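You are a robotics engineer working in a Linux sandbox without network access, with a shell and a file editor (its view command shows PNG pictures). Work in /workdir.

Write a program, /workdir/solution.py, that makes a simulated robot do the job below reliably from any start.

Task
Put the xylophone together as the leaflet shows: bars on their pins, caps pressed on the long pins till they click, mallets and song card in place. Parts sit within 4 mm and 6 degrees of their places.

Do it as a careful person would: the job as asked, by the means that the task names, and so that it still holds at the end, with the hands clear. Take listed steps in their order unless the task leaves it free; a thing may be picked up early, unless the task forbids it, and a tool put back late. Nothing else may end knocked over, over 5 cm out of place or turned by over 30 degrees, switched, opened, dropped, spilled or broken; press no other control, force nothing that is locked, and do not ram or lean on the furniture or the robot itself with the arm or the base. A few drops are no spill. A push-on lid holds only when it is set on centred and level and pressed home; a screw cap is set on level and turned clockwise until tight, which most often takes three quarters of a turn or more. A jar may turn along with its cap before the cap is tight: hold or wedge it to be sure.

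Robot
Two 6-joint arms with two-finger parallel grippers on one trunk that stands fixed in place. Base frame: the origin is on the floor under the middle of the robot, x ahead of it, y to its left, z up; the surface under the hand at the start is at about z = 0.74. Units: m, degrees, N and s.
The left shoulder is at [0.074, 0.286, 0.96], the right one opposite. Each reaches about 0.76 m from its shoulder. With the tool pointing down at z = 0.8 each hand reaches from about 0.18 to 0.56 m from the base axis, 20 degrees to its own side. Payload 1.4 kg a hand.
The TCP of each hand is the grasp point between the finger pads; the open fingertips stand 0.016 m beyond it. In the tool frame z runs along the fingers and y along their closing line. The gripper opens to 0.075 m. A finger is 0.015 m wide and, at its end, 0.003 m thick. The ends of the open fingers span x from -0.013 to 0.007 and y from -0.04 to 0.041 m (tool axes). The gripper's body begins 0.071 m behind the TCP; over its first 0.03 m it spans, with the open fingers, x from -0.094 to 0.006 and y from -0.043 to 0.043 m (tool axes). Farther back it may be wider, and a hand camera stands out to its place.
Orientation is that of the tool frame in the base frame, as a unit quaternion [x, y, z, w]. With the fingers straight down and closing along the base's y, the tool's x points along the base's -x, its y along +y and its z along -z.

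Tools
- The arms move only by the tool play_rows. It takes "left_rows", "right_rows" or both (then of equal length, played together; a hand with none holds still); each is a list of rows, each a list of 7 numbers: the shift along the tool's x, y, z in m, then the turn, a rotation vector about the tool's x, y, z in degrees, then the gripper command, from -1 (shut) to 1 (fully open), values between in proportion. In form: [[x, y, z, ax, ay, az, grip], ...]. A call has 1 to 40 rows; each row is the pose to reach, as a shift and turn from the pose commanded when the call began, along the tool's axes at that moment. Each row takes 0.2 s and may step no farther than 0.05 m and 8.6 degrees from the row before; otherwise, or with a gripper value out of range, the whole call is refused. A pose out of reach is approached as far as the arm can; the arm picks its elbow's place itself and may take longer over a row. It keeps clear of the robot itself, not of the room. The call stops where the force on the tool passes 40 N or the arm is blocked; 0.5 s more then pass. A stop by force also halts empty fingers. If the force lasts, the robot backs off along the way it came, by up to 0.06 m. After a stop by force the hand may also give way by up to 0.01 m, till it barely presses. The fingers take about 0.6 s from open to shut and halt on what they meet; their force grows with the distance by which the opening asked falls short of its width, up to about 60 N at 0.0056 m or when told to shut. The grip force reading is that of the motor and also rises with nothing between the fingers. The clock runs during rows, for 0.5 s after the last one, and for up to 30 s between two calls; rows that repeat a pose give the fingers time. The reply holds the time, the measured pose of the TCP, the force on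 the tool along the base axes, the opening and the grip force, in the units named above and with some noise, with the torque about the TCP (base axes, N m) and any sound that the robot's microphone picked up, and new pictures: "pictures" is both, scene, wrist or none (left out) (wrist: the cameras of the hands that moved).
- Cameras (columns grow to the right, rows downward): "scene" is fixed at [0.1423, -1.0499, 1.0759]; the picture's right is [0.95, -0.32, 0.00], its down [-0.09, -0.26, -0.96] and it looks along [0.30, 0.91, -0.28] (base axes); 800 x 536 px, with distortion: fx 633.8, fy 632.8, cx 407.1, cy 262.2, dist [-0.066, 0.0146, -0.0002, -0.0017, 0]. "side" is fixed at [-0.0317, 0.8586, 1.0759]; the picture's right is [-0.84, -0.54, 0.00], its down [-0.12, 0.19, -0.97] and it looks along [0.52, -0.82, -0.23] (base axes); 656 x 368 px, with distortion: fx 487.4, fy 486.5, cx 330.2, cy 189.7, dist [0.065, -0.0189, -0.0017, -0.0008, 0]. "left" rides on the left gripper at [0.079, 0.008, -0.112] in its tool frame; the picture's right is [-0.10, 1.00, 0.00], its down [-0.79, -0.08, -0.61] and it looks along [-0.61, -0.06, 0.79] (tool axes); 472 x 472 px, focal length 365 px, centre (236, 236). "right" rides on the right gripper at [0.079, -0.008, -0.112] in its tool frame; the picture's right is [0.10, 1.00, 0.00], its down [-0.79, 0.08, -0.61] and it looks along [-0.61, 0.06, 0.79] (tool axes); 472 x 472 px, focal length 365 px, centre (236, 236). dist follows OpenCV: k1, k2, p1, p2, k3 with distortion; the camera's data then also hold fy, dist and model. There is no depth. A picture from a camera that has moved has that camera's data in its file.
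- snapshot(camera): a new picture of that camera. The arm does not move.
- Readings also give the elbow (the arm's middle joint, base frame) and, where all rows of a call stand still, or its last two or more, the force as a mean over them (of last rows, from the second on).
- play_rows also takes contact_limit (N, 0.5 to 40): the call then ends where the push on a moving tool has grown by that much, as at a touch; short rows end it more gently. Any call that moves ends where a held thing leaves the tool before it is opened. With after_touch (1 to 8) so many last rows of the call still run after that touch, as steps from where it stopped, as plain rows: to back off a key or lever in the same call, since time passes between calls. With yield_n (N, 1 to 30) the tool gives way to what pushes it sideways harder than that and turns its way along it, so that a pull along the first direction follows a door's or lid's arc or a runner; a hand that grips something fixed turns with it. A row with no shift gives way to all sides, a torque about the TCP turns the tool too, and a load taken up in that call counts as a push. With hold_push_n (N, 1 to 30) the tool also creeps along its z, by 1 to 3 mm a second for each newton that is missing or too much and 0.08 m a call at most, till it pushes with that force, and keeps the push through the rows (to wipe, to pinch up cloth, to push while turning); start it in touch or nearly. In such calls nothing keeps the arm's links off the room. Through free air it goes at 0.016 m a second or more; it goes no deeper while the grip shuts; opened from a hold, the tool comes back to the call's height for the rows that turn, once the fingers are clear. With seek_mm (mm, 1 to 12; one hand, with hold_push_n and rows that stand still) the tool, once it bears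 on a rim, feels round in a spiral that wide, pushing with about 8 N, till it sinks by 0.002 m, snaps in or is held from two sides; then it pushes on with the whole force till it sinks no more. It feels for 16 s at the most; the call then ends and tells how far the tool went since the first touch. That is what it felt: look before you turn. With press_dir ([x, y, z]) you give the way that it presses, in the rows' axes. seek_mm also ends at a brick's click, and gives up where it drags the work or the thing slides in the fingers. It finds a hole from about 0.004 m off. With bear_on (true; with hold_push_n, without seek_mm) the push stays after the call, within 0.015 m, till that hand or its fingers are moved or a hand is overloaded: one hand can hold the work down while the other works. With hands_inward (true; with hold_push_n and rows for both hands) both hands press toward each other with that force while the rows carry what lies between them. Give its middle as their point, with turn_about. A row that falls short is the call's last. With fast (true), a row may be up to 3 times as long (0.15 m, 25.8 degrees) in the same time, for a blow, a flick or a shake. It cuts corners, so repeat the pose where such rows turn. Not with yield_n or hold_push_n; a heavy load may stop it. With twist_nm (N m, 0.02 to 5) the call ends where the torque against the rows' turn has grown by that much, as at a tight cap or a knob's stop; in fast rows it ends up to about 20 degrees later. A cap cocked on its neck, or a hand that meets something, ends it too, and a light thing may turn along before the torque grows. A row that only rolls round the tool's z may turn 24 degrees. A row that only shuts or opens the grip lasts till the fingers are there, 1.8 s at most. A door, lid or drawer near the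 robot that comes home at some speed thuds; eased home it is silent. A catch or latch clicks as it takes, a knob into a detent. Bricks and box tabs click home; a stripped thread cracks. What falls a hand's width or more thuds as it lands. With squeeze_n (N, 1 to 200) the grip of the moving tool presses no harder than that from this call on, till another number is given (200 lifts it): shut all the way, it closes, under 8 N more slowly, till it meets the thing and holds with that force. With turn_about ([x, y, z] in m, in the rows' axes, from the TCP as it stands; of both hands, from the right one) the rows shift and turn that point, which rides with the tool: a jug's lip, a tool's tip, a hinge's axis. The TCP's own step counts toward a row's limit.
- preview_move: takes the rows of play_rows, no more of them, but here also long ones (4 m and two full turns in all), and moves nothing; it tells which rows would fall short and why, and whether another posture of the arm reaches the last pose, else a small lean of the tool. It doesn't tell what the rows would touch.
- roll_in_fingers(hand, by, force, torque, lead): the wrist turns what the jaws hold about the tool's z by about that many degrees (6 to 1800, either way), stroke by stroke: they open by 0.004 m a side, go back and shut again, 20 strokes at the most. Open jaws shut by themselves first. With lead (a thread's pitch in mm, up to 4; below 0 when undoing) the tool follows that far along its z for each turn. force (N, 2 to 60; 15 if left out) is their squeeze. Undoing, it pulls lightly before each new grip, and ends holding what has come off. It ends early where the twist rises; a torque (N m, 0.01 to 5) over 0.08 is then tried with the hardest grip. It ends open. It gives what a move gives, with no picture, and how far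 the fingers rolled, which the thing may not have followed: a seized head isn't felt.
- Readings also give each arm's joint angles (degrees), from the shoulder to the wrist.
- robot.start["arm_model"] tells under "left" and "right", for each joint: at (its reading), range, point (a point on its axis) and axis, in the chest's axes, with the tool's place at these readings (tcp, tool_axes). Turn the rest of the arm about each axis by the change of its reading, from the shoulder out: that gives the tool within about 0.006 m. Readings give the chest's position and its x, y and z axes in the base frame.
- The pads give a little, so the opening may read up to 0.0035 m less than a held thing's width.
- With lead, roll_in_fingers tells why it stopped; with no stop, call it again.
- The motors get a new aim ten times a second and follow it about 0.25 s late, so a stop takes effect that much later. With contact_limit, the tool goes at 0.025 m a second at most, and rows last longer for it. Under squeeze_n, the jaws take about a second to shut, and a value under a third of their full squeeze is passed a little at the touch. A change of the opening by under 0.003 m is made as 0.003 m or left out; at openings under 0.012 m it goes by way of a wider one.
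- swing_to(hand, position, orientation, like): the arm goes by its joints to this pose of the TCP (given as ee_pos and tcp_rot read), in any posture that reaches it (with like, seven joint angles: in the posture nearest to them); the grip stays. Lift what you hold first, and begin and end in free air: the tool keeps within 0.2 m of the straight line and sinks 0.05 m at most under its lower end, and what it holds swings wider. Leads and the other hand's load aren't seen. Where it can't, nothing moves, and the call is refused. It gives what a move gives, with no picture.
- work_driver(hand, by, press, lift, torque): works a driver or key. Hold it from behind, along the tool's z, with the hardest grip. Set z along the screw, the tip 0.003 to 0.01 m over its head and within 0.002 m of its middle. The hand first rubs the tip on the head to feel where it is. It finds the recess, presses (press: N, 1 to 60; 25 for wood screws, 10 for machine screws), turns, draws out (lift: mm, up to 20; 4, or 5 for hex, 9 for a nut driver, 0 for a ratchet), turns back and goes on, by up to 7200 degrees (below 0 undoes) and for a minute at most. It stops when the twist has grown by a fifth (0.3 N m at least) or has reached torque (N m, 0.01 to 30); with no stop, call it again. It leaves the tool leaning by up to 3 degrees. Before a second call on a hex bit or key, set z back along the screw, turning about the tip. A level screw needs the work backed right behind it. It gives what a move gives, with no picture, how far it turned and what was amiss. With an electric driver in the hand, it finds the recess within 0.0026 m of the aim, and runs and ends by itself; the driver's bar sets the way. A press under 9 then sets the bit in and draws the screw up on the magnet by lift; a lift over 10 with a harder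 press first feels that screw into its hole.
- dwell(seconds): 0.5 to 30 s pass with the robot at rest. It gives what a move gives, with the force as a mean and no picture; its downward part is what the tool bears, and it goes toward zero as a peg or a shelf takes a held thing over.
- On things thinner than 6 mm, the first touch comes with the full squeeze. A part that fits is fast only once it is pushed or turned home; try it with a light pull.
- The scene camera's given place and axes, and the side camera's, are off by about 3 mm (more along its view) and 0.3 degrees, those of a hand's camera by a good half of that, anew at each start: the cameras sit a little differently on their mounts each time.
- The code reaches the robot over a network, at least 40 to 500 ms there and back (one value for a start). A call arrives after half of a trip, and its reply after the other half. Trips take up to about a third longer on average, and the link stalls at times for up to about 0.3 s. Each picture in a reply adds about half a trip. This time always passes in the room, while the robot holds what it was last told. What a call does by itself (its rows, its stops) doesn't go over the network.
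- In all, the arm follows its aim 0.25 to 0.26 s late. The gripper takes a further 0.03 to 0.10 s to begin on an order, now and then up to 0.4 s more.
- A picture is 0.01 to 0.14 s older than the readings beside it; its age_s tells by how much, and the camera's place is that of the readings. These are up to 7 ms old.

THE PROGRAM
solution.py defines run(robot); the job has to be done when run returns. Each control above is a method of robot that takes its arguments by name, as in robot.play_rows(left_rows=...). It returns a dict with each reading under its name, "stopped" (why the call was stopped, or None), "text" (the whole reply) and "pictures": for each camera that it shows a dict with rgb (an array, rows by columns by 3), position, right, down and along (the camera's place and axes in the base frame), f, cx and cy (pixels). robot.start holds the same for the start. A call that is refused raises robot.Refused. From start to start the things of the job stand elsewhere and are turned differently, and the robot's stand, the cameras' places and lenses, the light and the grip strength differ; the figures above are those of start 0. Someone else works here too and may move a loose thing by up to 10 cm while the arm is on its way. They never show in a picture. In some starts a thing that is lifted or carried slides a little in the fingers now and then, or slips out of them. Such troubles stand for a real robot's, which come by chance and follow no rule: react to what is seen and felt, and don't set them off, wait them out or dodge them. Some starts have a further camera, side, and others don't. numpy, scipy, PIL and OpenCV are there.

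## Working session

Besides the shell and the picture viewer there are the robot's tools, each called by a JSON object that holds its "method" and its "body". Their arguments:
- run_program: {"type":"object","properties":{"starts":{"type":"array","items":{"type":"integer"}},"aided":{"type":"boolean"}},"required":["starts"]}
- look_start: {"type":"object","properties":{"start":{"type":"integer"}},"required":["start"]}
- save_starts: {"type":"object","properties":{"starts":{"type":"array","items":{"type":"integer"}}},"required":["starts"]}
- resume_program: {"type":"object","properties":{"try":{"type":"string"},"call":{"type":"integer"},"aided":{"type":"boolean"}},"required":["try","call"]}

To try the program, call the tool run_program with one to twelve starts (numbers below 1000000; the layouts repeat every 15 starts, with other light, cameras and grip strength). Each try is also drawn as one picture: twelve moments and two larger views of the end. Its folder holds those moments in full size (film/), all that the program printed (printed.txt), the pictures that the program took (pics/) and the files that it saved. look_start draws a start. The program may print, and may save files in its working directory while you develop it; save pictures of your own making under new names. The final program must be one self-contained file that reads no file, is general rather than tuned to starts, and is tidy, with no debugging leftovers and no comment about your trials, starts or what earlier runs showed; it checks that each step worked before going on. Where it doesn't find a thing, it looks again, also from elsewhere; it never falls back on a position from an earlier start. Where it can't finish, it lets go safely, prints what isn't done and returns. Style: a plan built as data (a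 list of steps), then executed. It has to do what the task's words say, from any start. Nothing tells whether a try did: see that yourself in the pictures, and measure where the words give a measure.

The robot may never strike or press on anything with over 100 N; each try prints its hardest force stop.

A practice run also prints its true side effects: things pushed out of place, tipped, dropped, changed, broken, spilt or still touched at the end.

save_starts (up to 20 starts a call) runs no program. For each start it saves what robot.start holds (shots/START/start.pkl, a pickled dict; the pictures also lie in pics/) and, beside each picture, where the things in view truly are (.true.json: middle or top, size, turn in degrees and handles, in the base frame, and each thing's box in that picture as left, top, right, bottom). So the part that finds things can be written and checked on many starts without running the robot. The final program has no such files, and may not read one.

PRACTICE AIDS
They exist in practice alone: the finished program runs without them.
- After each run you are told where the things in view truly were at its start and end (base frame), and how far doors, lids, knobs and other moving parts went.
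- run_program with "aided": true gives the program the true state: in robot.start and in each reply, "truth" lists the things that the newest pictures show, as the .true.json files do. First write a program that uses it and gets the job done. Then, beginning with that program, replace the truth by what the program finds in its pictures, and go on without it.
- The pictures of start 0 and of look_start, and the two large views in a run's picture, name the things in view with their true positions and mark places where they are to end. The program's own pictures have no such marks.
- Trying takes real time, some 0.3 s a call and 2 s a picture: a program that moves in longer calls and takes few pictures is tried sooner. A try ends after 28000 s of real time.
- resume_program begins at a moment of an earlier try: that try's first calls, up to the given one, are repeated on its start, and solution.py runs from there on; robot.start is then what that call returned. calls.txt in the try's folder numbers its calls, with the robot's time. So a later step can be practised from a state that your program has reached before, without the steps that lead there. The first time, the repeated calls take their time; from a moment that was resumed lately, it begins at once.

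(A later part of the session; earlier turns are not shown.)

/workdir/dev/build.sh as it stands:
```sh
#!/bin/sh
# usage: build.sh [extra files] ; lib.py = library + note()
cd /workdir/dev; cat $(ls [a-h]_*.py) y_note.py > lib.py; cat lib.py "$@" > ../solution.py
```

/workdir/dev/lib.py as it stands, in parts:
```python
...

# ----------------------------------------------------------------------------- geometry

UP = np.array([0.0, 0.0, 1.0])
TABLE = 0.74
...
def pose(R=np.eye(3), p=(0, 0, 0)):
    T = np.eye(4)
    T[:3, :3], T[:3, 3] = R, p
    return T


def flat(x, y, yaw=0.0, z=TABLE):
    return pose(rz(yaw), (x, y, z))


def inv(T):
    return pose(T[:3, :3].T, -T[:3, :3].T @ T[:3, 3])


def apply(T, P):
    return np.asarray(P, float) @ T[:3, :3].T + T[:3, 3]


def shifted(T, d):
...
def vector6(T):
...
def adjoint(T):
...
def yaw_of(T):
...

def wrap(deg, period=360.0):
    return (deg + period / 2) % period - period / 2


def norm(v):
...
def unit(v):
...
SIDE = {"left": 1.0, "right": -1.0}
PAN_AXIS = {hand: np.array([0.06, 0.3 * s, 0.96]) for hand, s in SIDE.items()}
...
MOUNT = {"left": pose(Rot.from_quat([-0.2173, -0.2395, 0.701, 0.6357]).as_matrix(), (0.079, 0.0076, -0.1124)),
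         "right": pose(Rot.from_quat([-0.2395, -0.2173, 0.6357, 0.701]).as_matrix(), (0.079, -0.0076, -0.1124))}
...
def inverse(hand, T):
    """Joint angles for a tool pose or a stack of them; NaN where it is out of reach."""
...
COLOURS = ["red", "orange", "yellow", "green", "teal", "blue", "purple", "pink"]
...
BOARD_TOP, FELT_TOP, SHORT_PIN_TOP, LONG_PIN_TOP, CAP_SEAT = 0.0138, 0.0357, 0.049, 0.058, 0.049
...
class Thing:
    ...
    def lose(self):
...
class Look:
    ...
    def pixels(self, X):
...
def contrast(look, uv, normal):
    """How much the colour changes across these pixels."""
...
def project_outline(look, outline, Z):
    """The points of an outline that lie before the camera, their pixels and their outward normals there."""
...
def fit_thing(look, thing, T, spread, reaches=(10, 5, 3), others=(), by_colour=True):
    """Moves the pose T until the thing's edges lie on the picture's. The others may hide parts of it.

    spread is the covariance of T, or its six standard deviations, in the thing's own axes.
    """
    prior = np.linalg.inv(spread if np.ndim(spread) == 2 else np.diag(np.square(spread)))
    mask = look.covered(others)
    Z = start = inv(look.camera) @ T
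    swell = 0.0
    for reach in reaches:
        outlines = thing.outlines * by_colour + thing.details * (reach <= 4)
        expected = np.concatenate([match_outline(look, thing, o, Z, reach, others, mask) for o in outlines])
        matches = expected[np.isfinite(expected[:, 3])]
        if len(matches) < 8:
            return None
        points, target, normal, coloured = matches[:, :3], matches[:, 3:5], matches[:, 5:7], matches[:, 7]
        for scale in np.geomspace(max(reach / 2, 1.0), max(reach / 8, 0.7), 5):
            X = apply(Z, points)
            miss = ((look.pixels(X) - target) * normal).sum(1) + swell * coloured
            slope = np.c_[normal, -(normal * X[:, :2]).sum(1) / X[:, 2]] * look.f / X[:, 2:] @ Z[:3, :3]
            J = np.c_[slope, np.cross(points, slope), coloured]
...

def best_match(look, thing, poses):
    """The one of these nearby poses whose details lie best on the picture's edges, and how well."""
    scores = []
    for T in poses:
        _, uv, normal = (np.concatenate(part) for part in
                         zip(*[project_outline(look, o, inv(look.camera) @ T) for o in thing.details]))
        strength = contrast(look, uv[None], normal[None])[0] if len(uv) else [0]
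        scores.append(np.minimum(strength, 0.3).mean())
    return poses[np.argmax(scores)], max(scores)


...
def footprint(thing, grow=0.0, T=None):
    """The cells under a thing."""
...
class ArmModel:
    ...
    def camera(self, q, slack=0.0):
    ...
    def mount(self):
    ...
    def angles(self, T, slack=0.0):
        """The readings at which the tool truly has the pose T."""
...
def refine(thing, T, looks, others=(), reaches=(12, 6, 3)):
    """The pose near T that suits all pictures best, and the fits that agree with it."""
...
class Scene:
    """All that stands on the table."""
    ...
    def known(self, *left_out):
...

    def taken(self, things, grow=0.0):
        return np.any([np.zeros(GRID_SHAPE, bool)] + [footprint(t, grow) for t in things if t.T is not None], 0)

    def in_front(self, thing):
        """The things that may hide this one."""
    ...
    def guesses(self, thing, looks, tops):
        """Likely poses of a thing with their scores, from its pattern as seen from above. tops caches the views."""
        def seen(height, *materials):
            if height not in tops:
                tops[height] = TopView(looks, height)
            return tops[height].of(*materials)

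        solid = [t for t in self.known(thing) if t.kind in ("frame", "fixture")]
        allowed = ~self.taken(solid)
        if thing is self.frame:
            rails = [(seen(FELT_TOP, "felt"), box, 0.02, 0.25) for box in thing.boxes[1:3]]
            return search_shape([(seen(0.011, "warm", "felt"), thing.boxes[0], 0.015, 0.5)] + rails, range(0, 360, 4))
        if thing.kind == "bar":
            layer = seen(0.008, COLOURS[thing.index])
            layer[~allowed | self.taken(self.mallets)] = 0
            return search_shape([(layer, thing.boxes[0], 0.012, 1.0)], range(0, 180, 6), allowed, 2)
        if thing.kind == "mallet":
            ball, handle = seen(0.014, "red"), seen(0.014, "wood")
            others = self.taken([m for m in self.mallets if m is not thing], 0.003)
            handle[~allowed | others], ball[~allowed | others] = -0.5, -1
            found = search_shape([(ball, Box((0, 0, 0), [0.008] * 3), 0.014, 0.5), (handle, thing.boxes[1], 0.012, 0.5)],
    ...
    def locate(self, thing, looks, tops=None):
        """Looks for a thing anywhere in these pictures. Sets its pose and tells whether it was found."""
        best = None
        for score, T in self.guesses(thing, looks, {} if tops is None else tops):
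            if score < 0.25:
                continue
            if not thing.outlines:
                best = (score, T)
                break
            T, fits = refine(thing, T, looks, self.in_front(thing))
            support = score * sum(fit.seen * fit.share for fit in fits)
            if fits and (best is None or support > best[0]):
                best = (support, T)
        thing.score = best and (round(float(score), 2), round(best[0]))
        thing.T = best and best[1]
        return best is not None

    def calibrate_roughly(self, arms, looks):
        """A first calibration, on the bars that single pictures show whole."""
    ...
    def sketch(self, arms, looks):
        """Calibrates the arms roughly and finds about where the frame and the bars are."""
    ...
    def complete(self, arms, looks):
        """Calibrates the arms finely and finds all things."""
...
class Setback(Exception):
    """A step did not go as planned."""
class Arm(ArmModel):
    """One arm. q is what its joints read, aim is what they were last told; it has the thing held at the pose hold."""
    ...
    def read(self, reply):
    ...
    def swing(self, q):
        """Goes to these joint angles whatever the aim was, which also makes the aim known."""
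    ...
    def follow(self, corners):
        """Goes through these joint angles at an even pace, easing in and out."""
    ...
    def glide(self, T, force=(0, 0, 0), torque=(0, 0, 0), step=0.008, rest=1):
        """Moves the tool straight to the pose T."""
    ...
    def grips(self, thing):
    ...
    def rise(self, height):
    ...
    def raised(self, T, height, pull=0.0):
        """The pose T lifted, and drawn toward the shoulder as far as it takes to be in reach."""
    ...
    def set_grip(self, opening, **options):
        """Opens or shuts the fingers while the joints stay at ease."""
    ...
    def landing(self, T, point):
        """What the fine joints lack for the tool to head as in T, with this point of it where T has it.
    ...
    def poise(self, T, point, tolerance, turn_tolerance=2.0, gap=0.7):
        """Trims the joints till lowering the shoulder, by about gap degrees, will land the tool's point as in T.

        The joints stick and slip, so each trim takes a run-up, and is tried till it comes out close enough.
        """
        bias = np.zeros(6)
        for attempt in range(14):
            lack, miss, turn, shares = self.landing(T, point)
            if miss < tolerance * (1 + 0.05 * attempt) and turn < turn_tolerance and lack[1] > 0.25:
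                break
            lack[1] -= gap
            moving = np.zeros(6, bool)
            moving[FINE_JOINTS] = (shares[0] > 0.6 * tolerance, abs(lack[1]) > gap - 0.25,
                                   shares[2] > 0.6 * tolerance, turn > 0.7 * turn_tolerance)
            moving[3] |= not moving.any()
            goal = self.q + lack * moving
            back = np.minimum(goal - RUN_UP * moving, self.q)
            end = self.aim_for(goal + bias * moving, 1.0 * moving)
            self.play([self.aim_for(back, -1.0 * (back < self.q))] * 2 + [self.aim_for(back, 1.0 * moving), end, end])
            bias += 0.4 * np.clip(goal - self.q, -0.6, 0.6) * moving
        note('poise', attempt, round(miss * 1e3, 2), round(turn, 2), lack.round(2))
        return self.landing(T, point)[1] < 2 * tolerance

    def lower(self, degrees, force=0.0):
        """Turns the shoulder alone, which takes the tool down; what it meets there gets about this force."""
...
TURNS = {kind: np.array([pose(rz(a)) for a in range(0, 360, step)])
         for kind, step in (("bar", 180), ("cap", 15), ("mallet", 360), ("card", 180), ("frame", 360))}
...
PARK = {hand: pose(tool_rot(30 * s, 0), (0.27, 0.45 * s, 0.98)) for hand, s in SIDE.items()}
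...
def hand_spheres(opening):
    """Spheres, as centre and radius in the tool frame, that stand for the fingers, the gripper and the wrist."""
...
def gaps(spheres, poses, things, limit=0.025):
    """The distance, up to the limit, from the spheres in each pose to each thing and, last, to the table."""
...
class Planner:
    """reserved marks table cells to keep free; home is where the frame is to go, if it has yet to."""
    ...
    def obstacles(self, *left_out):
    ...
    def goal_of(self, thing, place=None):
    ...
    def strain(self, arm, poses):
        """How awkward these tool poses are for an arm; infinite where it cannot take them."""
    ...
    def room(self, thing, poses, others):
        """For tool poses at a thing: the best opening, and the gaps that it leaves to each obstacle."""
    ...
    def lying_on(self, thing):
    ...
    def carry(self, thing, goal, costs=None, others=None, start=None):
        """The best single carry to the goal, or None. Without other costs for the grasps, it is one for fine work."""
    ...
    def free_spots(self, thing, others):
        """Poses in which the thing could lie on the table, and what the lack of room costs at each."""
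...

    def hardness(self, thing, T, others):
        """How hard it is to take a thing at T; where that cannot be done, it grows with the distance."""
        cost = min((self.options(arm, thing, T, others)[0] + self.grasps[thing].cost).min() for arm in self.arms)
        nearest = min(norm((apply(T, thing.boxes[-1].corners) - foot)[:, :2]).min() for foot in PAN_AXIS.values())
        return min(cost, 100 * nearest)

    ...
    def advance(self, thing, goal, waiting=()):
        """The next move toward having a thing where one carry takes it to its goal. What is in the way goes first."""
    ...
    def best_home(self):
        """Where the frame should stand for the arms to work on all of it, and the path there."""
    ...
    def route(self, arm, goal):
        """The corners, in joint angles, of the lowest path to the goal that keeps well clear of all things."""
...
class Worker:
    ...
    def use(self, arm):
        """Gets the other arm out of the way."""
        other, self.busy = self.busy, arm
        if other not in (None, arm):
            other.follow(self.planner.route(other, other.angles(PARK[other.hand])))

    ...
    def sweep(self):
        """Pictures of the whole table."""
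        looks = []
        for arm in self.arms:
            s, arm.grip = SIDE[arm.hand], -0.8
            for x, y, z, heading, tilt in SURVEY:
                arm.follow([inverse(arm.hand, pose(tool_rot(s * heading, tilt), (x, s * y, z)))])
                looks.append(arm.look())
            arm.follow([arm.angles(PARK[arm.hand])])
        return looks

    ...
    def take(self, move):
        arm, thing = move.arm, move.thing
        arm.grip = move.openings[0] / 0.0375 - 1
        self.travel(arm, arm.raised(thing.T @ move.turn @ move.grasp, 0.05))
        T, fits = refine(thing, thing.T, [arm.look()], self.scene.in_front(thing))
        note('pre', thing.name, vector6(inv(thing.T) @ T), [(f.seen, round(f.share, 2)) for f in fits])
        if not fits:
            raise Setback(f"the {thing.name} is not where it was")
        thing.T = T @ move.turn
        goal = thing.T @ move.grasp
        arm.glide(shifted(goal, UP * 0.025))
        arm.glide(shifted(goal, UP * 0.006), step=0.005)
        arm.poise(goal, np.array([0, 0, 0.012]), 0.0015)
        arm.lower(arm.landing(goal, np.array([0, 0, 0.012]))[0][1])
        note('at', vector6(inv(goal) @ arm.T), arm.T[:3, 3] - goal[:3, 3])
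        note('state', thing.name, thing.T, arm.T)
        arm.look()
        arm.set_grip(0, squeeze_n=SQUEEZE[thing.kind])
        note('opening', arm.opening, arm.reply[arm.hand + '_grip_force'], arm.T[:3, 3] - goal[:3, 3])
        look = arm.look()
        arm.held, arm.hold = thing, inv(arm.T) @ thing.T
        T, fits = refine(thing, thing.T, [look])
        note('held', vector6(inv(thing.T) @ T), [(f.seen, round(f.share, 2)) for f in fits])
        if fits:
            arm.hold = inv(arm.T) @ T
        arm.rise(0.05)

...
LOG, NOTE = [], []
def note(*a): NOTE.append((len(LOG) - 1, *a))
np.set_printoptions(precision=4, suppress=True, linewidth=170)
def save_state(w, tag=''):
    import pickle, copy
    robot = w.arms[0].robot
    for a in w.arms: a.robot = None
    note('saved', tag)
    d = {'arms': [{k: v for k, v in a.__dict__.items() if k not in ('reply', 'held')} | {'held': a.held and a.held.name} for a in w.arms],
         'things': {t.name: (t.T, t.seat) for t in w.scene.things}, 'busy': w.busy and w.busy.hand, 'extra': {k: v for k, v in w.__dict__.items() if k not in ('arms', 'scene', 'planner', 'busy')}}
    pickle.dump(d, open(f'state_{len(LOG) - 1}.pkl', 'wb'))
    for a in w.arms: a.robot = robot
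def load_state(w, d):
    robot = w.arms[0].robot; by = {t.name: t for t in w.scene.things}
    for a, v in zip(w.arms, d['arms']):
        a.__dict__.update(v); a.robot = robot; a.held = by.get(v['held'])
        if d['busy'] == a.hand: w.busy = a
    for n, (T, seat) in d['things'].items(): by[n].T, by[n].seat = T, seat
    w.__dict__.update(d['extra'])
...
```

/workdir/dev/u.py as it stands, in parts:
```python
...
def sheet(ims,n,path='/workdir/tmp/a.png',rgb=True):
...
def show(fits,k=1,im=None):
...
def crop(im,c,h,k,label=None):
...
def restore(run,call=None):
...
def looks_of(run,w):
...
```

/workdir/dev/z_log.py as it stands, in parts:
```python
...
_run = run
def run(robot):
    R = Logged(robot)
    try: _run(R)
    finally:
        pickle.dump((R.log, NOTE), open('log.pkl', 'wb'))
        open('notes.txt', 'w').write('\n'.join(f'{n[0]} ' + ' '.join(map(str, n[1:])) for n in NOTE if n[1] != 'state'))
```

```bash
cd /workdir/dev; python - <<'E'
def edit(f):
    global s,cur; cur=f; s=open(f).read()
def done(): open(cur,'w').write(s)
def sub(a,b):
    global s
    assert s.count(a)==1,(a,s.count(a)); s=s.replace(a,b)
def between(a,b,new):
    global s
    i=s.index(a); j=s.index(b,i); s=s[:i]+new+s[j:]
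edit('a_base.py')
sub('''def wrap(deg''','''def levelled(T):
    return flat(*T[:2, 3], yaw_of(T))


def wrap(deg''')
done()
edit('c_vision.py')
between("def best_match(","# ------",'''def best_shift(look, thing, Z, radius):
    """The pose Z, shifted across the view by up to so many pixels, at which the thing's details meet most edges."""
    _, uv, normal = (np.concatenate(part) for part in zip(*[project_outline(look, o, Z) for o in thing.details]))
    if not len(uv):
        return Z
    shifts = np.stack(np.meshgrid(*[np.arange(-radius, radius + 1.0)] * 2), -1).reshape(-1, 2)
    score = np.minimum(contrast(look, uv + shifts[:, None], normal[None]), 0.2).mean(1) - 0.0005 * norm(shifts)
    return shifted(Z, np.r_[shifts[score.argmax()] * Z[2, 3] / look.f, 0])


''')
sub('''    swell = 0.0
    for reach in reaches:
''','''    swell = 0.0
    if not by_colour:
        Z, reaches = best_shift(look, thing, Z, reaches[0]), (3, 2)
    for reach in reaches:
''')
done()
edit('d_scene.py')
sub('''    def taken(self''','''    def move_frame(self, T):
        self.frame.T = T
        for thing in self.parts:
            if thing.seat is not None:
                thing.T = T @ thing.seat

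    def taken(self''')
sub('''            T, fits = refine(thing, T, looks, self.in_front(thing))
''','''            if thing is self.frame:
                self.move_frame(T)
            T, fits = refine(thing, T, looks, self.in_front(thing))
''')
sub('''        thing.T = best and best[1]
''','''        thing.T = best and best[1]
        if best and thing is self.frame:
            self.move_frame(thing.T)
''')
done()
edit('e_arm.py')
sub("""        note('poise', attempt, round(miss * 1e3, 2), round(turn, 2), lack.round(2))
""","""        if attempt > 3: note('poise', attempt, round(miss * 1e3, 2), round(turn, 2), lack.round(2))
""")
done()
E
cat > g_skills.py <<'E'

# ----------------------------------------------------------------------------- the work

# Places of the left hand, as x, y, z, heading and tilt, from which its camera covers its half of the table.
SURVEY = [(0.21, 0.53, 0.97, -5, -5), (0.26, 0.42, 0.95, -5, 20), (0.32, 0.48, 0.96, -70, -5), (0.38, 0.6, 0.98, -70, -20),
          (0.49, 0.52, 0.93, -10, 20), (0.52, 0.47, 0.95, 30, 20), (0.54, 0.41, 0.94, 5, 20), (0.54, 0.29, 0.94, -20, 20),
          (0.52, 0.18, 0.92, -20, 20), (0.46, 0.16, 0.95, -90, 15), (0.26, 0.25, 0.98, -45, 5), (0.37, 0.1, 1.01, 85, -20),
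          (0.21, 0.03, 0.93, 20, 20)]
# How far over its seat a part first meets the frame, and how hard the fingers hold it.
ENTRY = {"bar": LONG_PIN_TOP - FELT_TOP, "cap": LONG_PIN_TOP - CAP_SEAT, "mallet": 0.0097, "card": 0.0137}
SQUEEZE = {"bar": 200, "cap": 45, "mallet": 200, "card": 35, "frame": 200}
# Offsets in mm, along and across the hand's heading, for one try after another at seating a part.
NUDGES = [(0, 0), (0, 0), (1.5, 0), (-1.5, 0), (0, 1.2), (0, -1.2), (3, 0), (-3, 0)]
NEARBY = np.array([0.003, 0.003, 0.0012, 0.004, 0.004, 0.02])
FRAME_NEARBY = np.array([0.002, 0.002, 0.001, 0.003, 0.003, 0.008])
IN_HAND = np.array([0.002, 0.0015, 0.0015, 0.015, 0.03, 0.02])
PAD = np.array([0, 0, 0.012])
mm = lambda T: (vector6(T) * [1e3, 1e3, 1e3, 57.3, 57.3, 57.3]).round(1)
fs = lambda f: f and f'{f.seen}/{f.share:.2f}'


class Worker:
    def __init__(self, robot):
        self.arms = [Arm(robot, hand) for hand in SIDE]
        self.scene = Scene()
        self.planner = Planner(self.scene, self.arms)
        self.busy = None

    # Getting about and looking

    def use(self, arm):
        """Gets the other arm out of the way."""
        other = self.busy
        if other not in (None, arm):
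            self.travel(other, PARK[other.hand])
        self.busy = arm

    def travel(self, arm, T):
        self.use(arm)
        if not arm.in_step:
            arm.swing(arm.q)
        arm.follow(self.planner.route(arm, arm.angles(T)))

    def sweep(self):
        """Pictures of the whole table."""
        looks = []
        self.use(None)
        for arm in self.arms:
            s, self.busy = SIDE[arm.hand], arm
            arm.grip = arm.grip if arm.held else -0.8
            for x, y, z, heading, tilt in SURVEY:
                arm.follow([inverse(arm.hand, pose(tool_rot(s * heading, tilt), (x, s * y, z)))])
                looks.append(arm.look())
            self.use(None)
        return looks

    def look_at(self, arm, point, distances, count):
        """Pictures of a point, from places as unlike as can be."""
        sight = apply(MOUNT[arm.hand], np.outer(distances, unit(np.array([0, -0.3, 1]))))
        poses = np.array([pose(R, point - R @ s) for s in sight for heading in range(-130, 131, 26)
                          for R in (tool_rot(heading, tilt, lean) for tilt in (-15, 5, 25) for lean in (-20, 0, 20))])
        poses = poses[(self.planner.strain(arm, poses) < 1.6) & (poses[:, 2, 3] > 0.86) & (poses[:, 0, 3] < 0.6)]
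        if len(poses):
            poses = poses[gaps(hand_spheres(0.075), poses, self.planner.obstacles(arm.held), 0.04).min(1) > 0.035]
        q, looks = inverse(arm.hand, poses) * (2, 2, 2, 2, 2, 1), []
        chosen = [np.argmin(norm(q - arm.q * (2, 2, 2, 2, 2, 1)))] if len(poses) else []
        while len(chosen) < min(count, len(q)):
            chosen.append(np.argmax(norm(q[:, None] - q[chosen]).min(1)))
        for k in sorted(chosen, key=lambda k: q[k, 5] * np.sign(-arm.q[5])):
            arm.grip = arm.grip if arm.held else -0.8
            self.travel(arm, poses[k])
            looks.append(arm.look())
        return looks

    def find(self, thing):
        """Looks for a thing that is lost: round where it last was, and then everywhere."""
        looks, near = [], thing.last_seen
        for arm in sorted(self.arms, key=lambda arm: norm(PAN_AXIS[arm.hand] - near)) if near is not None else ():
            looks += self.look_at(arm, np.r_[near[:2], TABLE], (0.28, 0.36, 0.44), 3)
            if looks and self.scene.locate(thing, looks):
                note('found', thing.name, thing.T[:3, 3], round(yaw_of(thing.T)), thing.score)
                return
        if not self.scene.locate(thing, looks + self.sweep()):
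            raise Setback(f"the {thing.name} is nowhere to be seen")
        note('found by sweep', thing.name, thing.T[:3, 3], round(yaw_of(thing.T)), thing.score)

    def sight(self, thing, look):
        """Corrects the pose of a thing that the hand is about to touch."""
        fit = fit_thing(look, thing, thing.T, NEARBY, (14, 7, 4, 3), self.scene.in_front(thing), thing.kind != "cap")
        note('sight', thing.name, fs(fit), fit and mm(inv(thing.T) @ fit.T))
        if not fit or fit.share < 0.5:
            thing.lose()
            raise Setback(f"the {thing.name} is not where it was")
        change, thing.T = vector6(inv(thing.T) @ fit.T), fit.T
        if norm(change[:3]) > 0.007 or norm(change[3:]) > 0.09:
            raise Setback(f"the {thing.name} has shifted")

    def sight_held(self, arm, look):
        """Corrects the pose of the thing in the hand."""
        thing, tool, A = arm.held, look.camera @ inv(arm.mount()), adjoint(inv(arm.hold))
        fit = fit_thing(look, thing, tool @ arm.hold, A @ np.diag(IN_HAND ** 2) @ A.T, (14, 7, 4, 3), (), thing.kind != "cap")
        note('held', thing.name, fs(fit), fit and mm(inv(tool) @ fit.T @ inv(arm.hold) @ pose(p=PAD))[3:], fit and ((inv(tool) @ fit.T - arm.hold)[:3, 3] * 1e3).round(1))
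        if fit and fit.share > 0.5 and thing.kind != "card":
            arm.hold = inv(tool) @ fit.T
        thing.T = tool @ arm.hold

    def sight_base(self, base, look, T):
        """The pose, near T, of the frame or the stand as this picture shows it."""
        held = [arm.held for arm in self.arms if arm.held]
        fit = fit_thing(look, base, T, FRAME_NEARBY, (10, 5, 3, 2), self.scene.in_front(base) + held)
        note('base', fs(fit), fit and mm(inv(T) @ fit.T))
        if fit and fit.share < 0.45:
            base.lose()
            raise Setback(f"the {base.name} is not where it was")
        return fit.T if fit else T

    # Handling things

    def grasp(self, move):
        arm, thing = move.arm, move.thing
        note('GRASP', thing.name, arm.hand, thing.T[:3, 3], 'tilt', round(np.degrees(np.arccos(-move.poses[0][2, 2]))), 'cost', round(move.cost, 1), 'to', move.goal[:3, 3])
        self.use(arm)
        arm.grip = move.openings[0] / 0.0375 - 1
        self.travel(arm, arm.raised(move.poses[0], 0.05))
        self.sight(thing, arm.look())
        thing.T = thing.T @ move.turn
        goal = thing.T @ move.grasp
        arm.glide(shifted(goal, UP * 0.025), rest=0)
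        arm.glide(shifted(goal, UP * 0.006), step=0.005)
        arm.poise(goal, PAD, 0.0015)
        arm.lower(arm.landing(goal, PAD)[0][1])
        arm.set_grip(0, squeeze_n=SQUEEZE[thing.kind])
        note('shut', arm.opening, mm(inv(goal) @ arm.T))
        if not arm.grips(thing):
            arm.set_grip(move.openings[0])
            thing.lose()
            raise Setback(f"the fingers missed the {thing.name}")
        arm.held, arm.hold = thing, inv(arm.T) @ thing.T

    def take(self, move):
        self.grasp(move)
        self.sight_held(move.arm, move.arm.look())
        move.arm.rise(0.05)

    def release(self, arm, opening):
        arm.set_grip(0)
        arm.set_grip(opening)
        arm.held = None
        arm.rise(0.05)

    def bring(self, arm, T, height):
        """Holds the thing in the hand this high over the pose T, and looks whether it has slid."""
        before = arm.hold
        self.travel(arm, arm.raised(T @ inv(arm.hold), height))
        if not arm.grips(arm.held):
            raise Setback(f"the {arm.held.name} slipped out")
        look = arm.look()
        self.sight_held(arm, look)
        slide = vector6(inv(before) @ arm.hold)
        return look, norm(slide[:3]) > 0.008 or norm(slide[3:]) > 0.15

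    def put(self, arm, goal, opening):
        """Lays the thing in the hand on the table."""
        thing = arm.held
        self.bring(arm, goal, 0.03)
        arm.glide(shifted(goal, UP * 0.005) @ inv(arm.hold), step=0.006, rest=0)
        arm.glide(goal @ inv(arm.hold), (0, 0, -2.5), step=0.003)
        note('PUT', thing.name, mm(inv(goal) @ arm.T @ arm.hold))
        thing.T = shifted(goal, (arm.T @ arm.hold - goal)[:3, 3] * (1, 1, 0))
        self.release(arm, opening)

    def insert(self, arm, base, seat):
        """Lowers the thing in the hand into its seat on the base. Gives the base's pose as seen there."""
        thing, F = arm.held, levelled(base.T)
        entry = shifted(seat, UP * ENTRY[thing.kind])
        look, slid = self.bring(arm, F @ entry, 0.025)
        if slid and thing.loose:
            raise Setback(f"the {thing.name} has slid in the fingers")
        F = self.sight_base(base, look, F)
        for along, across in NUDGES:
            arm.glide(shifted(F @ entry, UP * 0.007) @ inv(arm.hold), step=0.005)
            look = arm.look()
            thing.T = arm.T @ arm.hold
            F = self.sight_base(base, look, F)
            heading = unit(-arm.T[:3, 0] * (1, 1, 0))
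            aim = shifted(F, 0.001 * (along * heading + across * np.cross(UP, heading)))
            T, point = aim @ entry @ inv(arm.hold), arm.hold[:3, 3]
            arm.poise(T, point, 0.0006, 3.0 if thing.kind == "cap" else 0.5)
            arm.lower(arm.landing(T, point)[0][1] + 0.5, 1)
            lowered = mm(inv(F @ seat) @ arm.T @ arm.hold)
            arm.glide(aim @ seat @ inv(arm.hold), (0, 0, -3), step=0.003, rest=2)
            lack = (inv(F @ seat) @ arm.T @ arm.hold)[2, 3]
            note('TRY', thing.name, (along, across), lowered, mm(inv(F @ seat) @ arm.T @ arm.hold))
            if lack < 0.0055:
                return F
            look = arm.look()
            self.sight_held(arm, look)
            F = self.sight_base(base, look, F)
            if thing.kind == "cap":
                ray = unit(thing.T[:3, 3] - look.camera[:3, 3])
                sink = (F @ entry)[2, 3] - thing.T[2, 3]
                note('ray', round(sink * 1e3, 1), mm(inv(F @ entry) @ thing.T))
                arm.hold = arm.hold @ inv(thing.T) @ shifted(thing.T, ray * np.clip(sink / ray[2], -0.004, 0.004))
            arm.glide(shifted(arm.T, UP * (ENTRY[thing.kind] + 0.007 - lack)), step=0.004, rest=0)
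        raise Setback(f"the {thing.name} does not go into its seat")

    def press_home(self, arm, T):
        """Presses the cap in the hand down, harder and harder, till it clicks."""
        for force in (8, 13, 18, 23, 28, 32):
            heard = arm.glide(T @ inv(arm.hold), (0, 0, -force), step=0.003, rest=2)
            if "snap" in heard or "click" in heard:
                note('SNAP', force, mm(inv(T) @ arm.T @ arm.hold))
                return
        note('NO SNAP', mm(inv(T) @ arm.T @ arm.hold))
        raise Setback(f"the {arm.held.name} does not click")

    def seat(self, move):
        """Puts the thing in the hand into its place on the frame and checks that it sits there."""
        arm, thing, scene = move.arm, move.thing, self.scene
        seat = inv(scene.frame.T) @ move.goal
        F = self.insert(arm, scene.frame, seat)
        if thing.kind == "cap":
            self.press_home(arm, F @ seat)
        thing.seat = seat
        scene.move_frame(levelled(F))
        self.release(arm, move.openings[1])
        look = arm.look()
        F = self.sight_base(scene.frame, look, F)
        fit = fit_thing(look, thing, F @ seat, NEARBY, (10, 5, 3), (), thing.kind != "cap")
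        note('SEATED', thing.name, fs(fit), fit and mm(inv(F @ seat) @ fit.T))

    def draw(self, stroke):
        """Draws a thing nearer with the shut fingertips."""
        arm, thing, before = stroke.arm, stroke.thing, stroke.thing.T
        note('STROKE', thing.name, arm.hand, 'hook' if stroke.hooked else 'press', thing.T[:3, 3], round(yaw_of(thing.T)), '->', stroke.path[-1][:3, 3], round(yaw_of(stroke.path[-1])))
        self.use(arm)
        arm.grip = -1.0
        self.travel(arm, arm.raised(stroke.poses[0], 0.045))
        self.sight(thing, arm.look())
        poses, press = [shifted(T, (thing.T - before)[:3, 3]) for T in stroke.poses], 2.5 if stroke.hooked else 4.5
        arm.glide(shifted(poses[0], UP * 0.02), rest=0)
        arm.glide(shifted(poses[0], UP * 0.004), step=0.004)
        arm.glide(poses[0], (0, 0, -press), step=0.002)
        note('down', mm(inv(poses[0]) @ arm.T), (arm.T - poses[0])[:3, 3]); arm.look()
        thing.T = stroke.path[-1]
        thing.lose()
        for before, T in zip(poses, poses[1:]):
            arm.glide(T, press * (0.7 * unit((T - before)[:3, 3]) - UP), step=0.005, rest=0)
        note('end', (arm.T - poses[-1])[:3, 3]); arm.look()
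        arm.rise(0.05)
        self.find(thing)

    def tow(self, move):
        """Slides the frame over the table."""
        arm, frame = move.arm, move.thing
        self.grasp(move)
        goal = move.goal @ inv(arm.hold)
        pull = 6 * unit((goal - arm.T)[:3, 3] * (1, 1, 0))
        for _ in range(3):
            arm.glide(goal, pull, np.cross((move.goal - goal)[:3, 3], pull) * UP)
            lag = (goal - arm.T)[:3, 3] * (1, 1, 0)
            note('towed', pull, mm(inv(move.goal) @ arm.T @ arm.hold))
            if lag @ unit(pull) < 0.008:
                break
            pull += 150 * lag
        self.scene.move_frame(levelled(arm.T @ arm.hold))
        self.release(arm, move.openings[1])

    def make_way(self, wishes):
        """Makes one move toward one of these wishes, each a thing and its goal."""
        move = next(filter(None, (self.planner.advance(thing, goal) for thing, goal in wishes)), None)
        if move is None:
            raise Setback(f"there is no way to bring the {wishes[0][0].name} to its place")
        if isinstance(move, Stroke):
            self.draw(move)
        else:
            self.take(move)
            self.put(move.arm, move.goal, move.openings[1])

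    def recover(self):
        """After a setback: lifts the hand clear, finds the frame again if need be, and empties the hand."""
        arm, scene = self.busy, self.scene
        if arm and arm.held and (arm.held is scene.frame or not arm.grips(arm.held)):
            arm.held.T = arm.T @ arm.hold
            arm.held.lose()
            arm.held = None
            arm.set_grip(arm.opening + 0.016)
        if arm and arm.T[2, 3] < TABLE + 0.11:
            arm.rise(0.05)
        if scene.frame.T is None and scene.frame.last_seen is not None:
            self.find(scene.frame)
        for arm in self.arms:
            if arm.held is scene.card:
                self.insert(arm, scene.stand, flat(0, 0, 180 * (arm.T[:3, 0] @ scene.stand.T[:3, 0] > 0), 0.006))
                scene.card.T = arm.T @ arm.hold
                self.release(arm, 0.025)
            elif arm.held:
                self.put(arm, *self.planner.set_down(arm))

    # The steps of the plan

    def survey(self):
        for arm in self.arms[::-1]:
            arm.swing(arm.angles(PARK[arm.hand]))
        looks = self.sweep()
        self.scene.sketch(self.arms, looks)
        if self.scene.frame.T is None:
            raise Setback("the frame is nowhere to be seen")
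        for arm in self.arms:
            looks += self.look_at(arm, self.scene.frame.T[:3, 3], (0.27, 0.34, 0.42), 6)
        self.scene.complete(self.arms, looks)
        note('missing', [t.name for t in self.scene.things if t.T is None])

    def settle_frame(self):
        """Clears a way and slides the frame to where the arms reach all its places."""
        scene, planner, frame = self.scene, self.planner, self.scene.frame
        path = planner.best_home()
        note('HOME', frame.T[:3, 3], round(yaw_of(frame.T)), path[-1][:3, 3])
        if len(path) == 1:
            return
        way = np.any([footprint(frame, 0.018, T) for T in path], 0)
        planner.home, planner.reserved = path[-1], way
        try:
            for _ in range(20):
                lying = [t for t in scene.known() if t.loose and (footprint(t) & way & ~footprint(frame, 0.018)).any()]
                if not lying:
                    break
                self.make_way([(thing, planner.goal_of(thing)) for thing in lying])
        finally:
            planner.home, planner.reserved = None, np.zeros_like(way)
        move = not lying and planner.tow(path[-1])
        if not move:
            raise Setback("there is no way to slide the frame")
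        self.tow(move)
        expected = frame.T
        frame.lose()
        self.find(frame)
        note('frame now', mm(inv(expected) @ frame.T), mm(inv(path[-1]) @ frame.T))
        if norm((frame.T - path[-1])[:2, 3]) > 0.03:
            raise Setback("the frame did not come along")

    def install(self, kind, place):
        """Brings a part of this kind to the place with this number."""
        planner = self.planner
        parts = [t for t in self.scene.parts if t.kind == kind and t.seat is None and (kind != "bar" or t.index == place)]
        for _ in range(12):
            if all(t.T is None for t in parts):
                self.find(parts[0])
            wishes = [(t, planner.goal_of(t, place)) for t in parts if t.T is not None]
            moves = [planner.carry(t, goal) for t, goal in wishes if not planner.lying_on(t)]
            if any(moves):
                move = min(filter(None, moves), key=lambda move: move.cost)
                self.take(move)
                return self.seat(move)
            self.make_way(wishes)
        raise Setback(f"no {kind} comes within reach")
E
cat > h_run.py <<'E'


# ----------------------------------------------------------------------------- the plan

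PLAN = ([("look over the table", Worker.survey, ()), ("bring the frame within reach", Worker.settle_frame, ())]
        + [(f"put the {colour} bar on its pins", Worker.install, ("bar", i)) for i, colour in enumerate(COLOURS)]
        + [(f"press a cap on the {colour} bar's long pin", Worker.install, ("cap", i)) for i, colour in enumerate(COLOURS)]
        + [(f"lay the {which} mallet in its cradles", Worker.install, ("mallet", i)) for i, which in enumerate(("first", "second"))]
        + [("stand the song card in its slot", Worker.install, ("card", 0))])
TRIES = 6


def carry_out(worker, robot, words, skill, arguments):
    for attempt in range(TRIES + 1):
        try:
            if attempt:
                worker.recover()
            if attempt < TRIES:
                skill(worker, *arguments)
                return True
        except (Setback, robot.Refused) as setback:
            note('SETBACK', words, setback)
            print(f"Setback: {setback}.")
    return False


def run(robot):
    worker = Worker(robot)
    left = []
    for words, skill, arguments in PLAN:
        if not carry_out(worker, robot, words, skill, arguments):
            left.append(words)
        save_state(worker, words, len(left))
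    worker.use(None)
    print("Not done: " + "; ".join(left) + "." if left else "The xylophone is put together.")
E
python - <<'E'
s=open('/workdir/dev/f_plan.py').read()
a="    def hardness(self"
s=s.replace(a,'''    def set_down(self, arm):
        """A free spot for the thing in the hand, however it is held, and the opening to let go with."""
        thing, others = arm.held, self.obstacles(arm.held)
        spots, cramp = self.free_spots(thing, others)
        spots, cramp = (spots[:, None] @ TURNS[thing.kind]).reshape(-1, 4, 4), np.repeat(cramp, len(TURNS[thing.kind]))
        poses = spots @ inv(arm.hold)
        cost = self.strain(arm, poses) + cramp + 5 * norm((poses - arm.T)[:, :2, 3])
        best = np.argsort(cost)[:100]
        openings, near = self.room(thing, poses[best], others)
        k = np.argmin(cost[best] + 10 * (near[:, :-1].min(1) < 0.004))
        return spots[best[k]], openings[k]

'''+a)
open('/workdir/dev/f_plan.py','w').write(s)
s=open('/workdir/dev/y_note.py').read()
s=s.replace("def save_state(w, tag=''):","def save_state(w, tag='', *more):").replace("(t.T, t.seat) for t","(t.T, t.seat, t.last_seen) for t").replace("for n, (T, seat) in d['things'].items(): by[n].T, by[n].seat = T, seat","for n, v in d['things'].items(): by[n].T, by[n].seat, by[n].last_seen = (*v, None)[:3]").replace("note('saved', tag)","note('saved', tag, round(max(a.reply.get('clock', 0) for a in w.arms)))")
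open('/workdir/dev/y_note.py','w').write(s)
s=open('/workdir/dev/z_log.py').read()
s=s.replace("    try: _run(R)\n","    try: _run(R)\n    except Exception:\n        import traceback; note('CRASH', traceback.format_exc()); print('CRASH', traceback.format_exc()[-400:])\n")
open('/workdir/dev/z_log.py','w').write(s)
E
./build.sh z_log.py; cd ..; python - <<'E'
import sys; sys.path.insert(0,'/workdir/dev')
from u import *; from lib import *
import lib
for run in ('008_start11','008_start26'):
    w=restore(run,85); looks,L,N=looks_of(run,w); ims=[]
    for n in N:
        if n[1]=='state' and n[2].startswith('cap') and len(n)==5:
            cap=[c for c in w.scene.caps if c.name==n[2]][0]; i=n[0]
            js=sorted(j for j in looks if j>i)[:5]; pre=max(j for j in looks if j<i); a=looks[pre].arm
            f=fit_thing(looks[pre],cap,n[3],NEARBY,(14,),(),False); print(run,pre,fs(f),f and mm(inv(n[3])@f.T)); ims.append(crop(show([f],3),(looks[pre].pixels(apply(f.in_camera,(0,0,.007))))*3,110,1,pre))
            a.held=cap; a.hold=a.mount()@inv(looks[js[1]].camera)@f.T
            for j in js[1:]:
                w.sight_held(a,looks[j]); print('   ',j,*lib.NOTE[-1][2:])
                f=fit_thing(looks[j],cap,cap.T,[1e-5]*6,(1,),(),False); ims.append(crop(show([f],3),(looks[j].pixels(apply(f.in_camera,(0,0,.007))))*3,110,1,j))
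    sheet(ims,5,f'/workdir/tmp/{"a" if "11" in run else "b"}.png')
a,b=cv2.imread('/workdir/tmp/a.png'),cv2.imread('/workdir/tmp/b.png'); cv2.imwrite('/workdir/tmp/a.png',np.vstack([a,b]))
E
```

```text
008_start11 171 33/0.75 [ 1.9 -0.   0.6 -0.   0.  -0. ]
    178 cap 6 24/0.55 [ 0.2  0.  -0. ] [-0.  -1.6  0.3]
    181 cap 6 35/0.80 [ 0.2 -0.1 -0.1] [-0.1 -0.1  0.5]
    183 cap 6 36/0.82 [ 0.1 -0.1 -0. ] [-0.2 -0.1  0.4]
    185 cap 6 35/0.80 [ 0.1 -0.  -0. ] [-0.   0.   0.1]
008_start11 201 40/0.91 [ 1.9  0.1  0.9  0.   0.  -0. ]
    209 cap 3 29/0.66 [-0.1  0.   0.1] [ 0.4 -0.4  0.6]
    212 cap 3 32/0.73 [ 0. -0. -0.] [-0.2  0.1  0.5]
    214 cap 3 37/0.84 [-0.   0.2  0. ] [ 0.2 -0.2 -0.2]
    217 cap 3 35/0.80 [ 0.   0.2 -0. ] [ 0.2  0.  -0.2]
008_start26 177 39/0.89 [ 1.7 -0.1  0.8  0.   0.   0. ]
    185 cap 7 26/0.59 [ 0.1 -0.1 -0. ] [-0.4 -0.1  0.5]
    188 cap 7 30/0.68 [-0.  -0.3  0. ] [-0.3  0.   0.5]
    190 cap 7 34/0.77 [-0.  -0.3  0. ] [-0.2 -0.   0.4]
    194 cap 7 35/0.80 [ 0.  0. -0.] [ 0. -0.  0.]
008_start26 210 39/0.89 [ 2.   0.1  0.9  0.   0.  -0. ]
    217 cap 3 25/0.57 [-0.1  0.2  0.1] [ 0.4  0.9 -0.1]
    220 cap 3 29/0.66 [-0.  0.  0.] [0.6 0.1 0.1]
    222 cap 3 32/0.73 [-0.1 -0.   0.1] [-0.5 -0.1  0.5]
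    224 cap 3 34/0.77 [ 0.  0. -0.] [-0.3 -0.   0.6]
```

View /workdir/tmp/a.png

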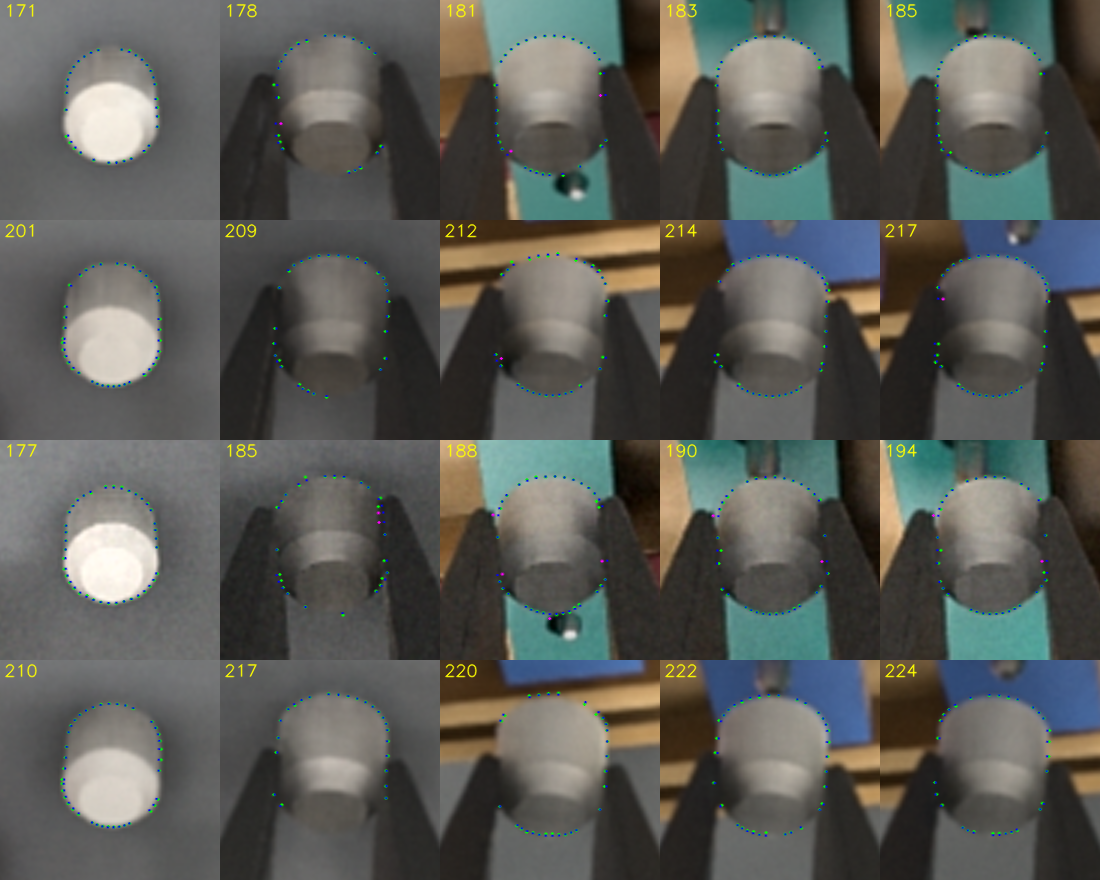

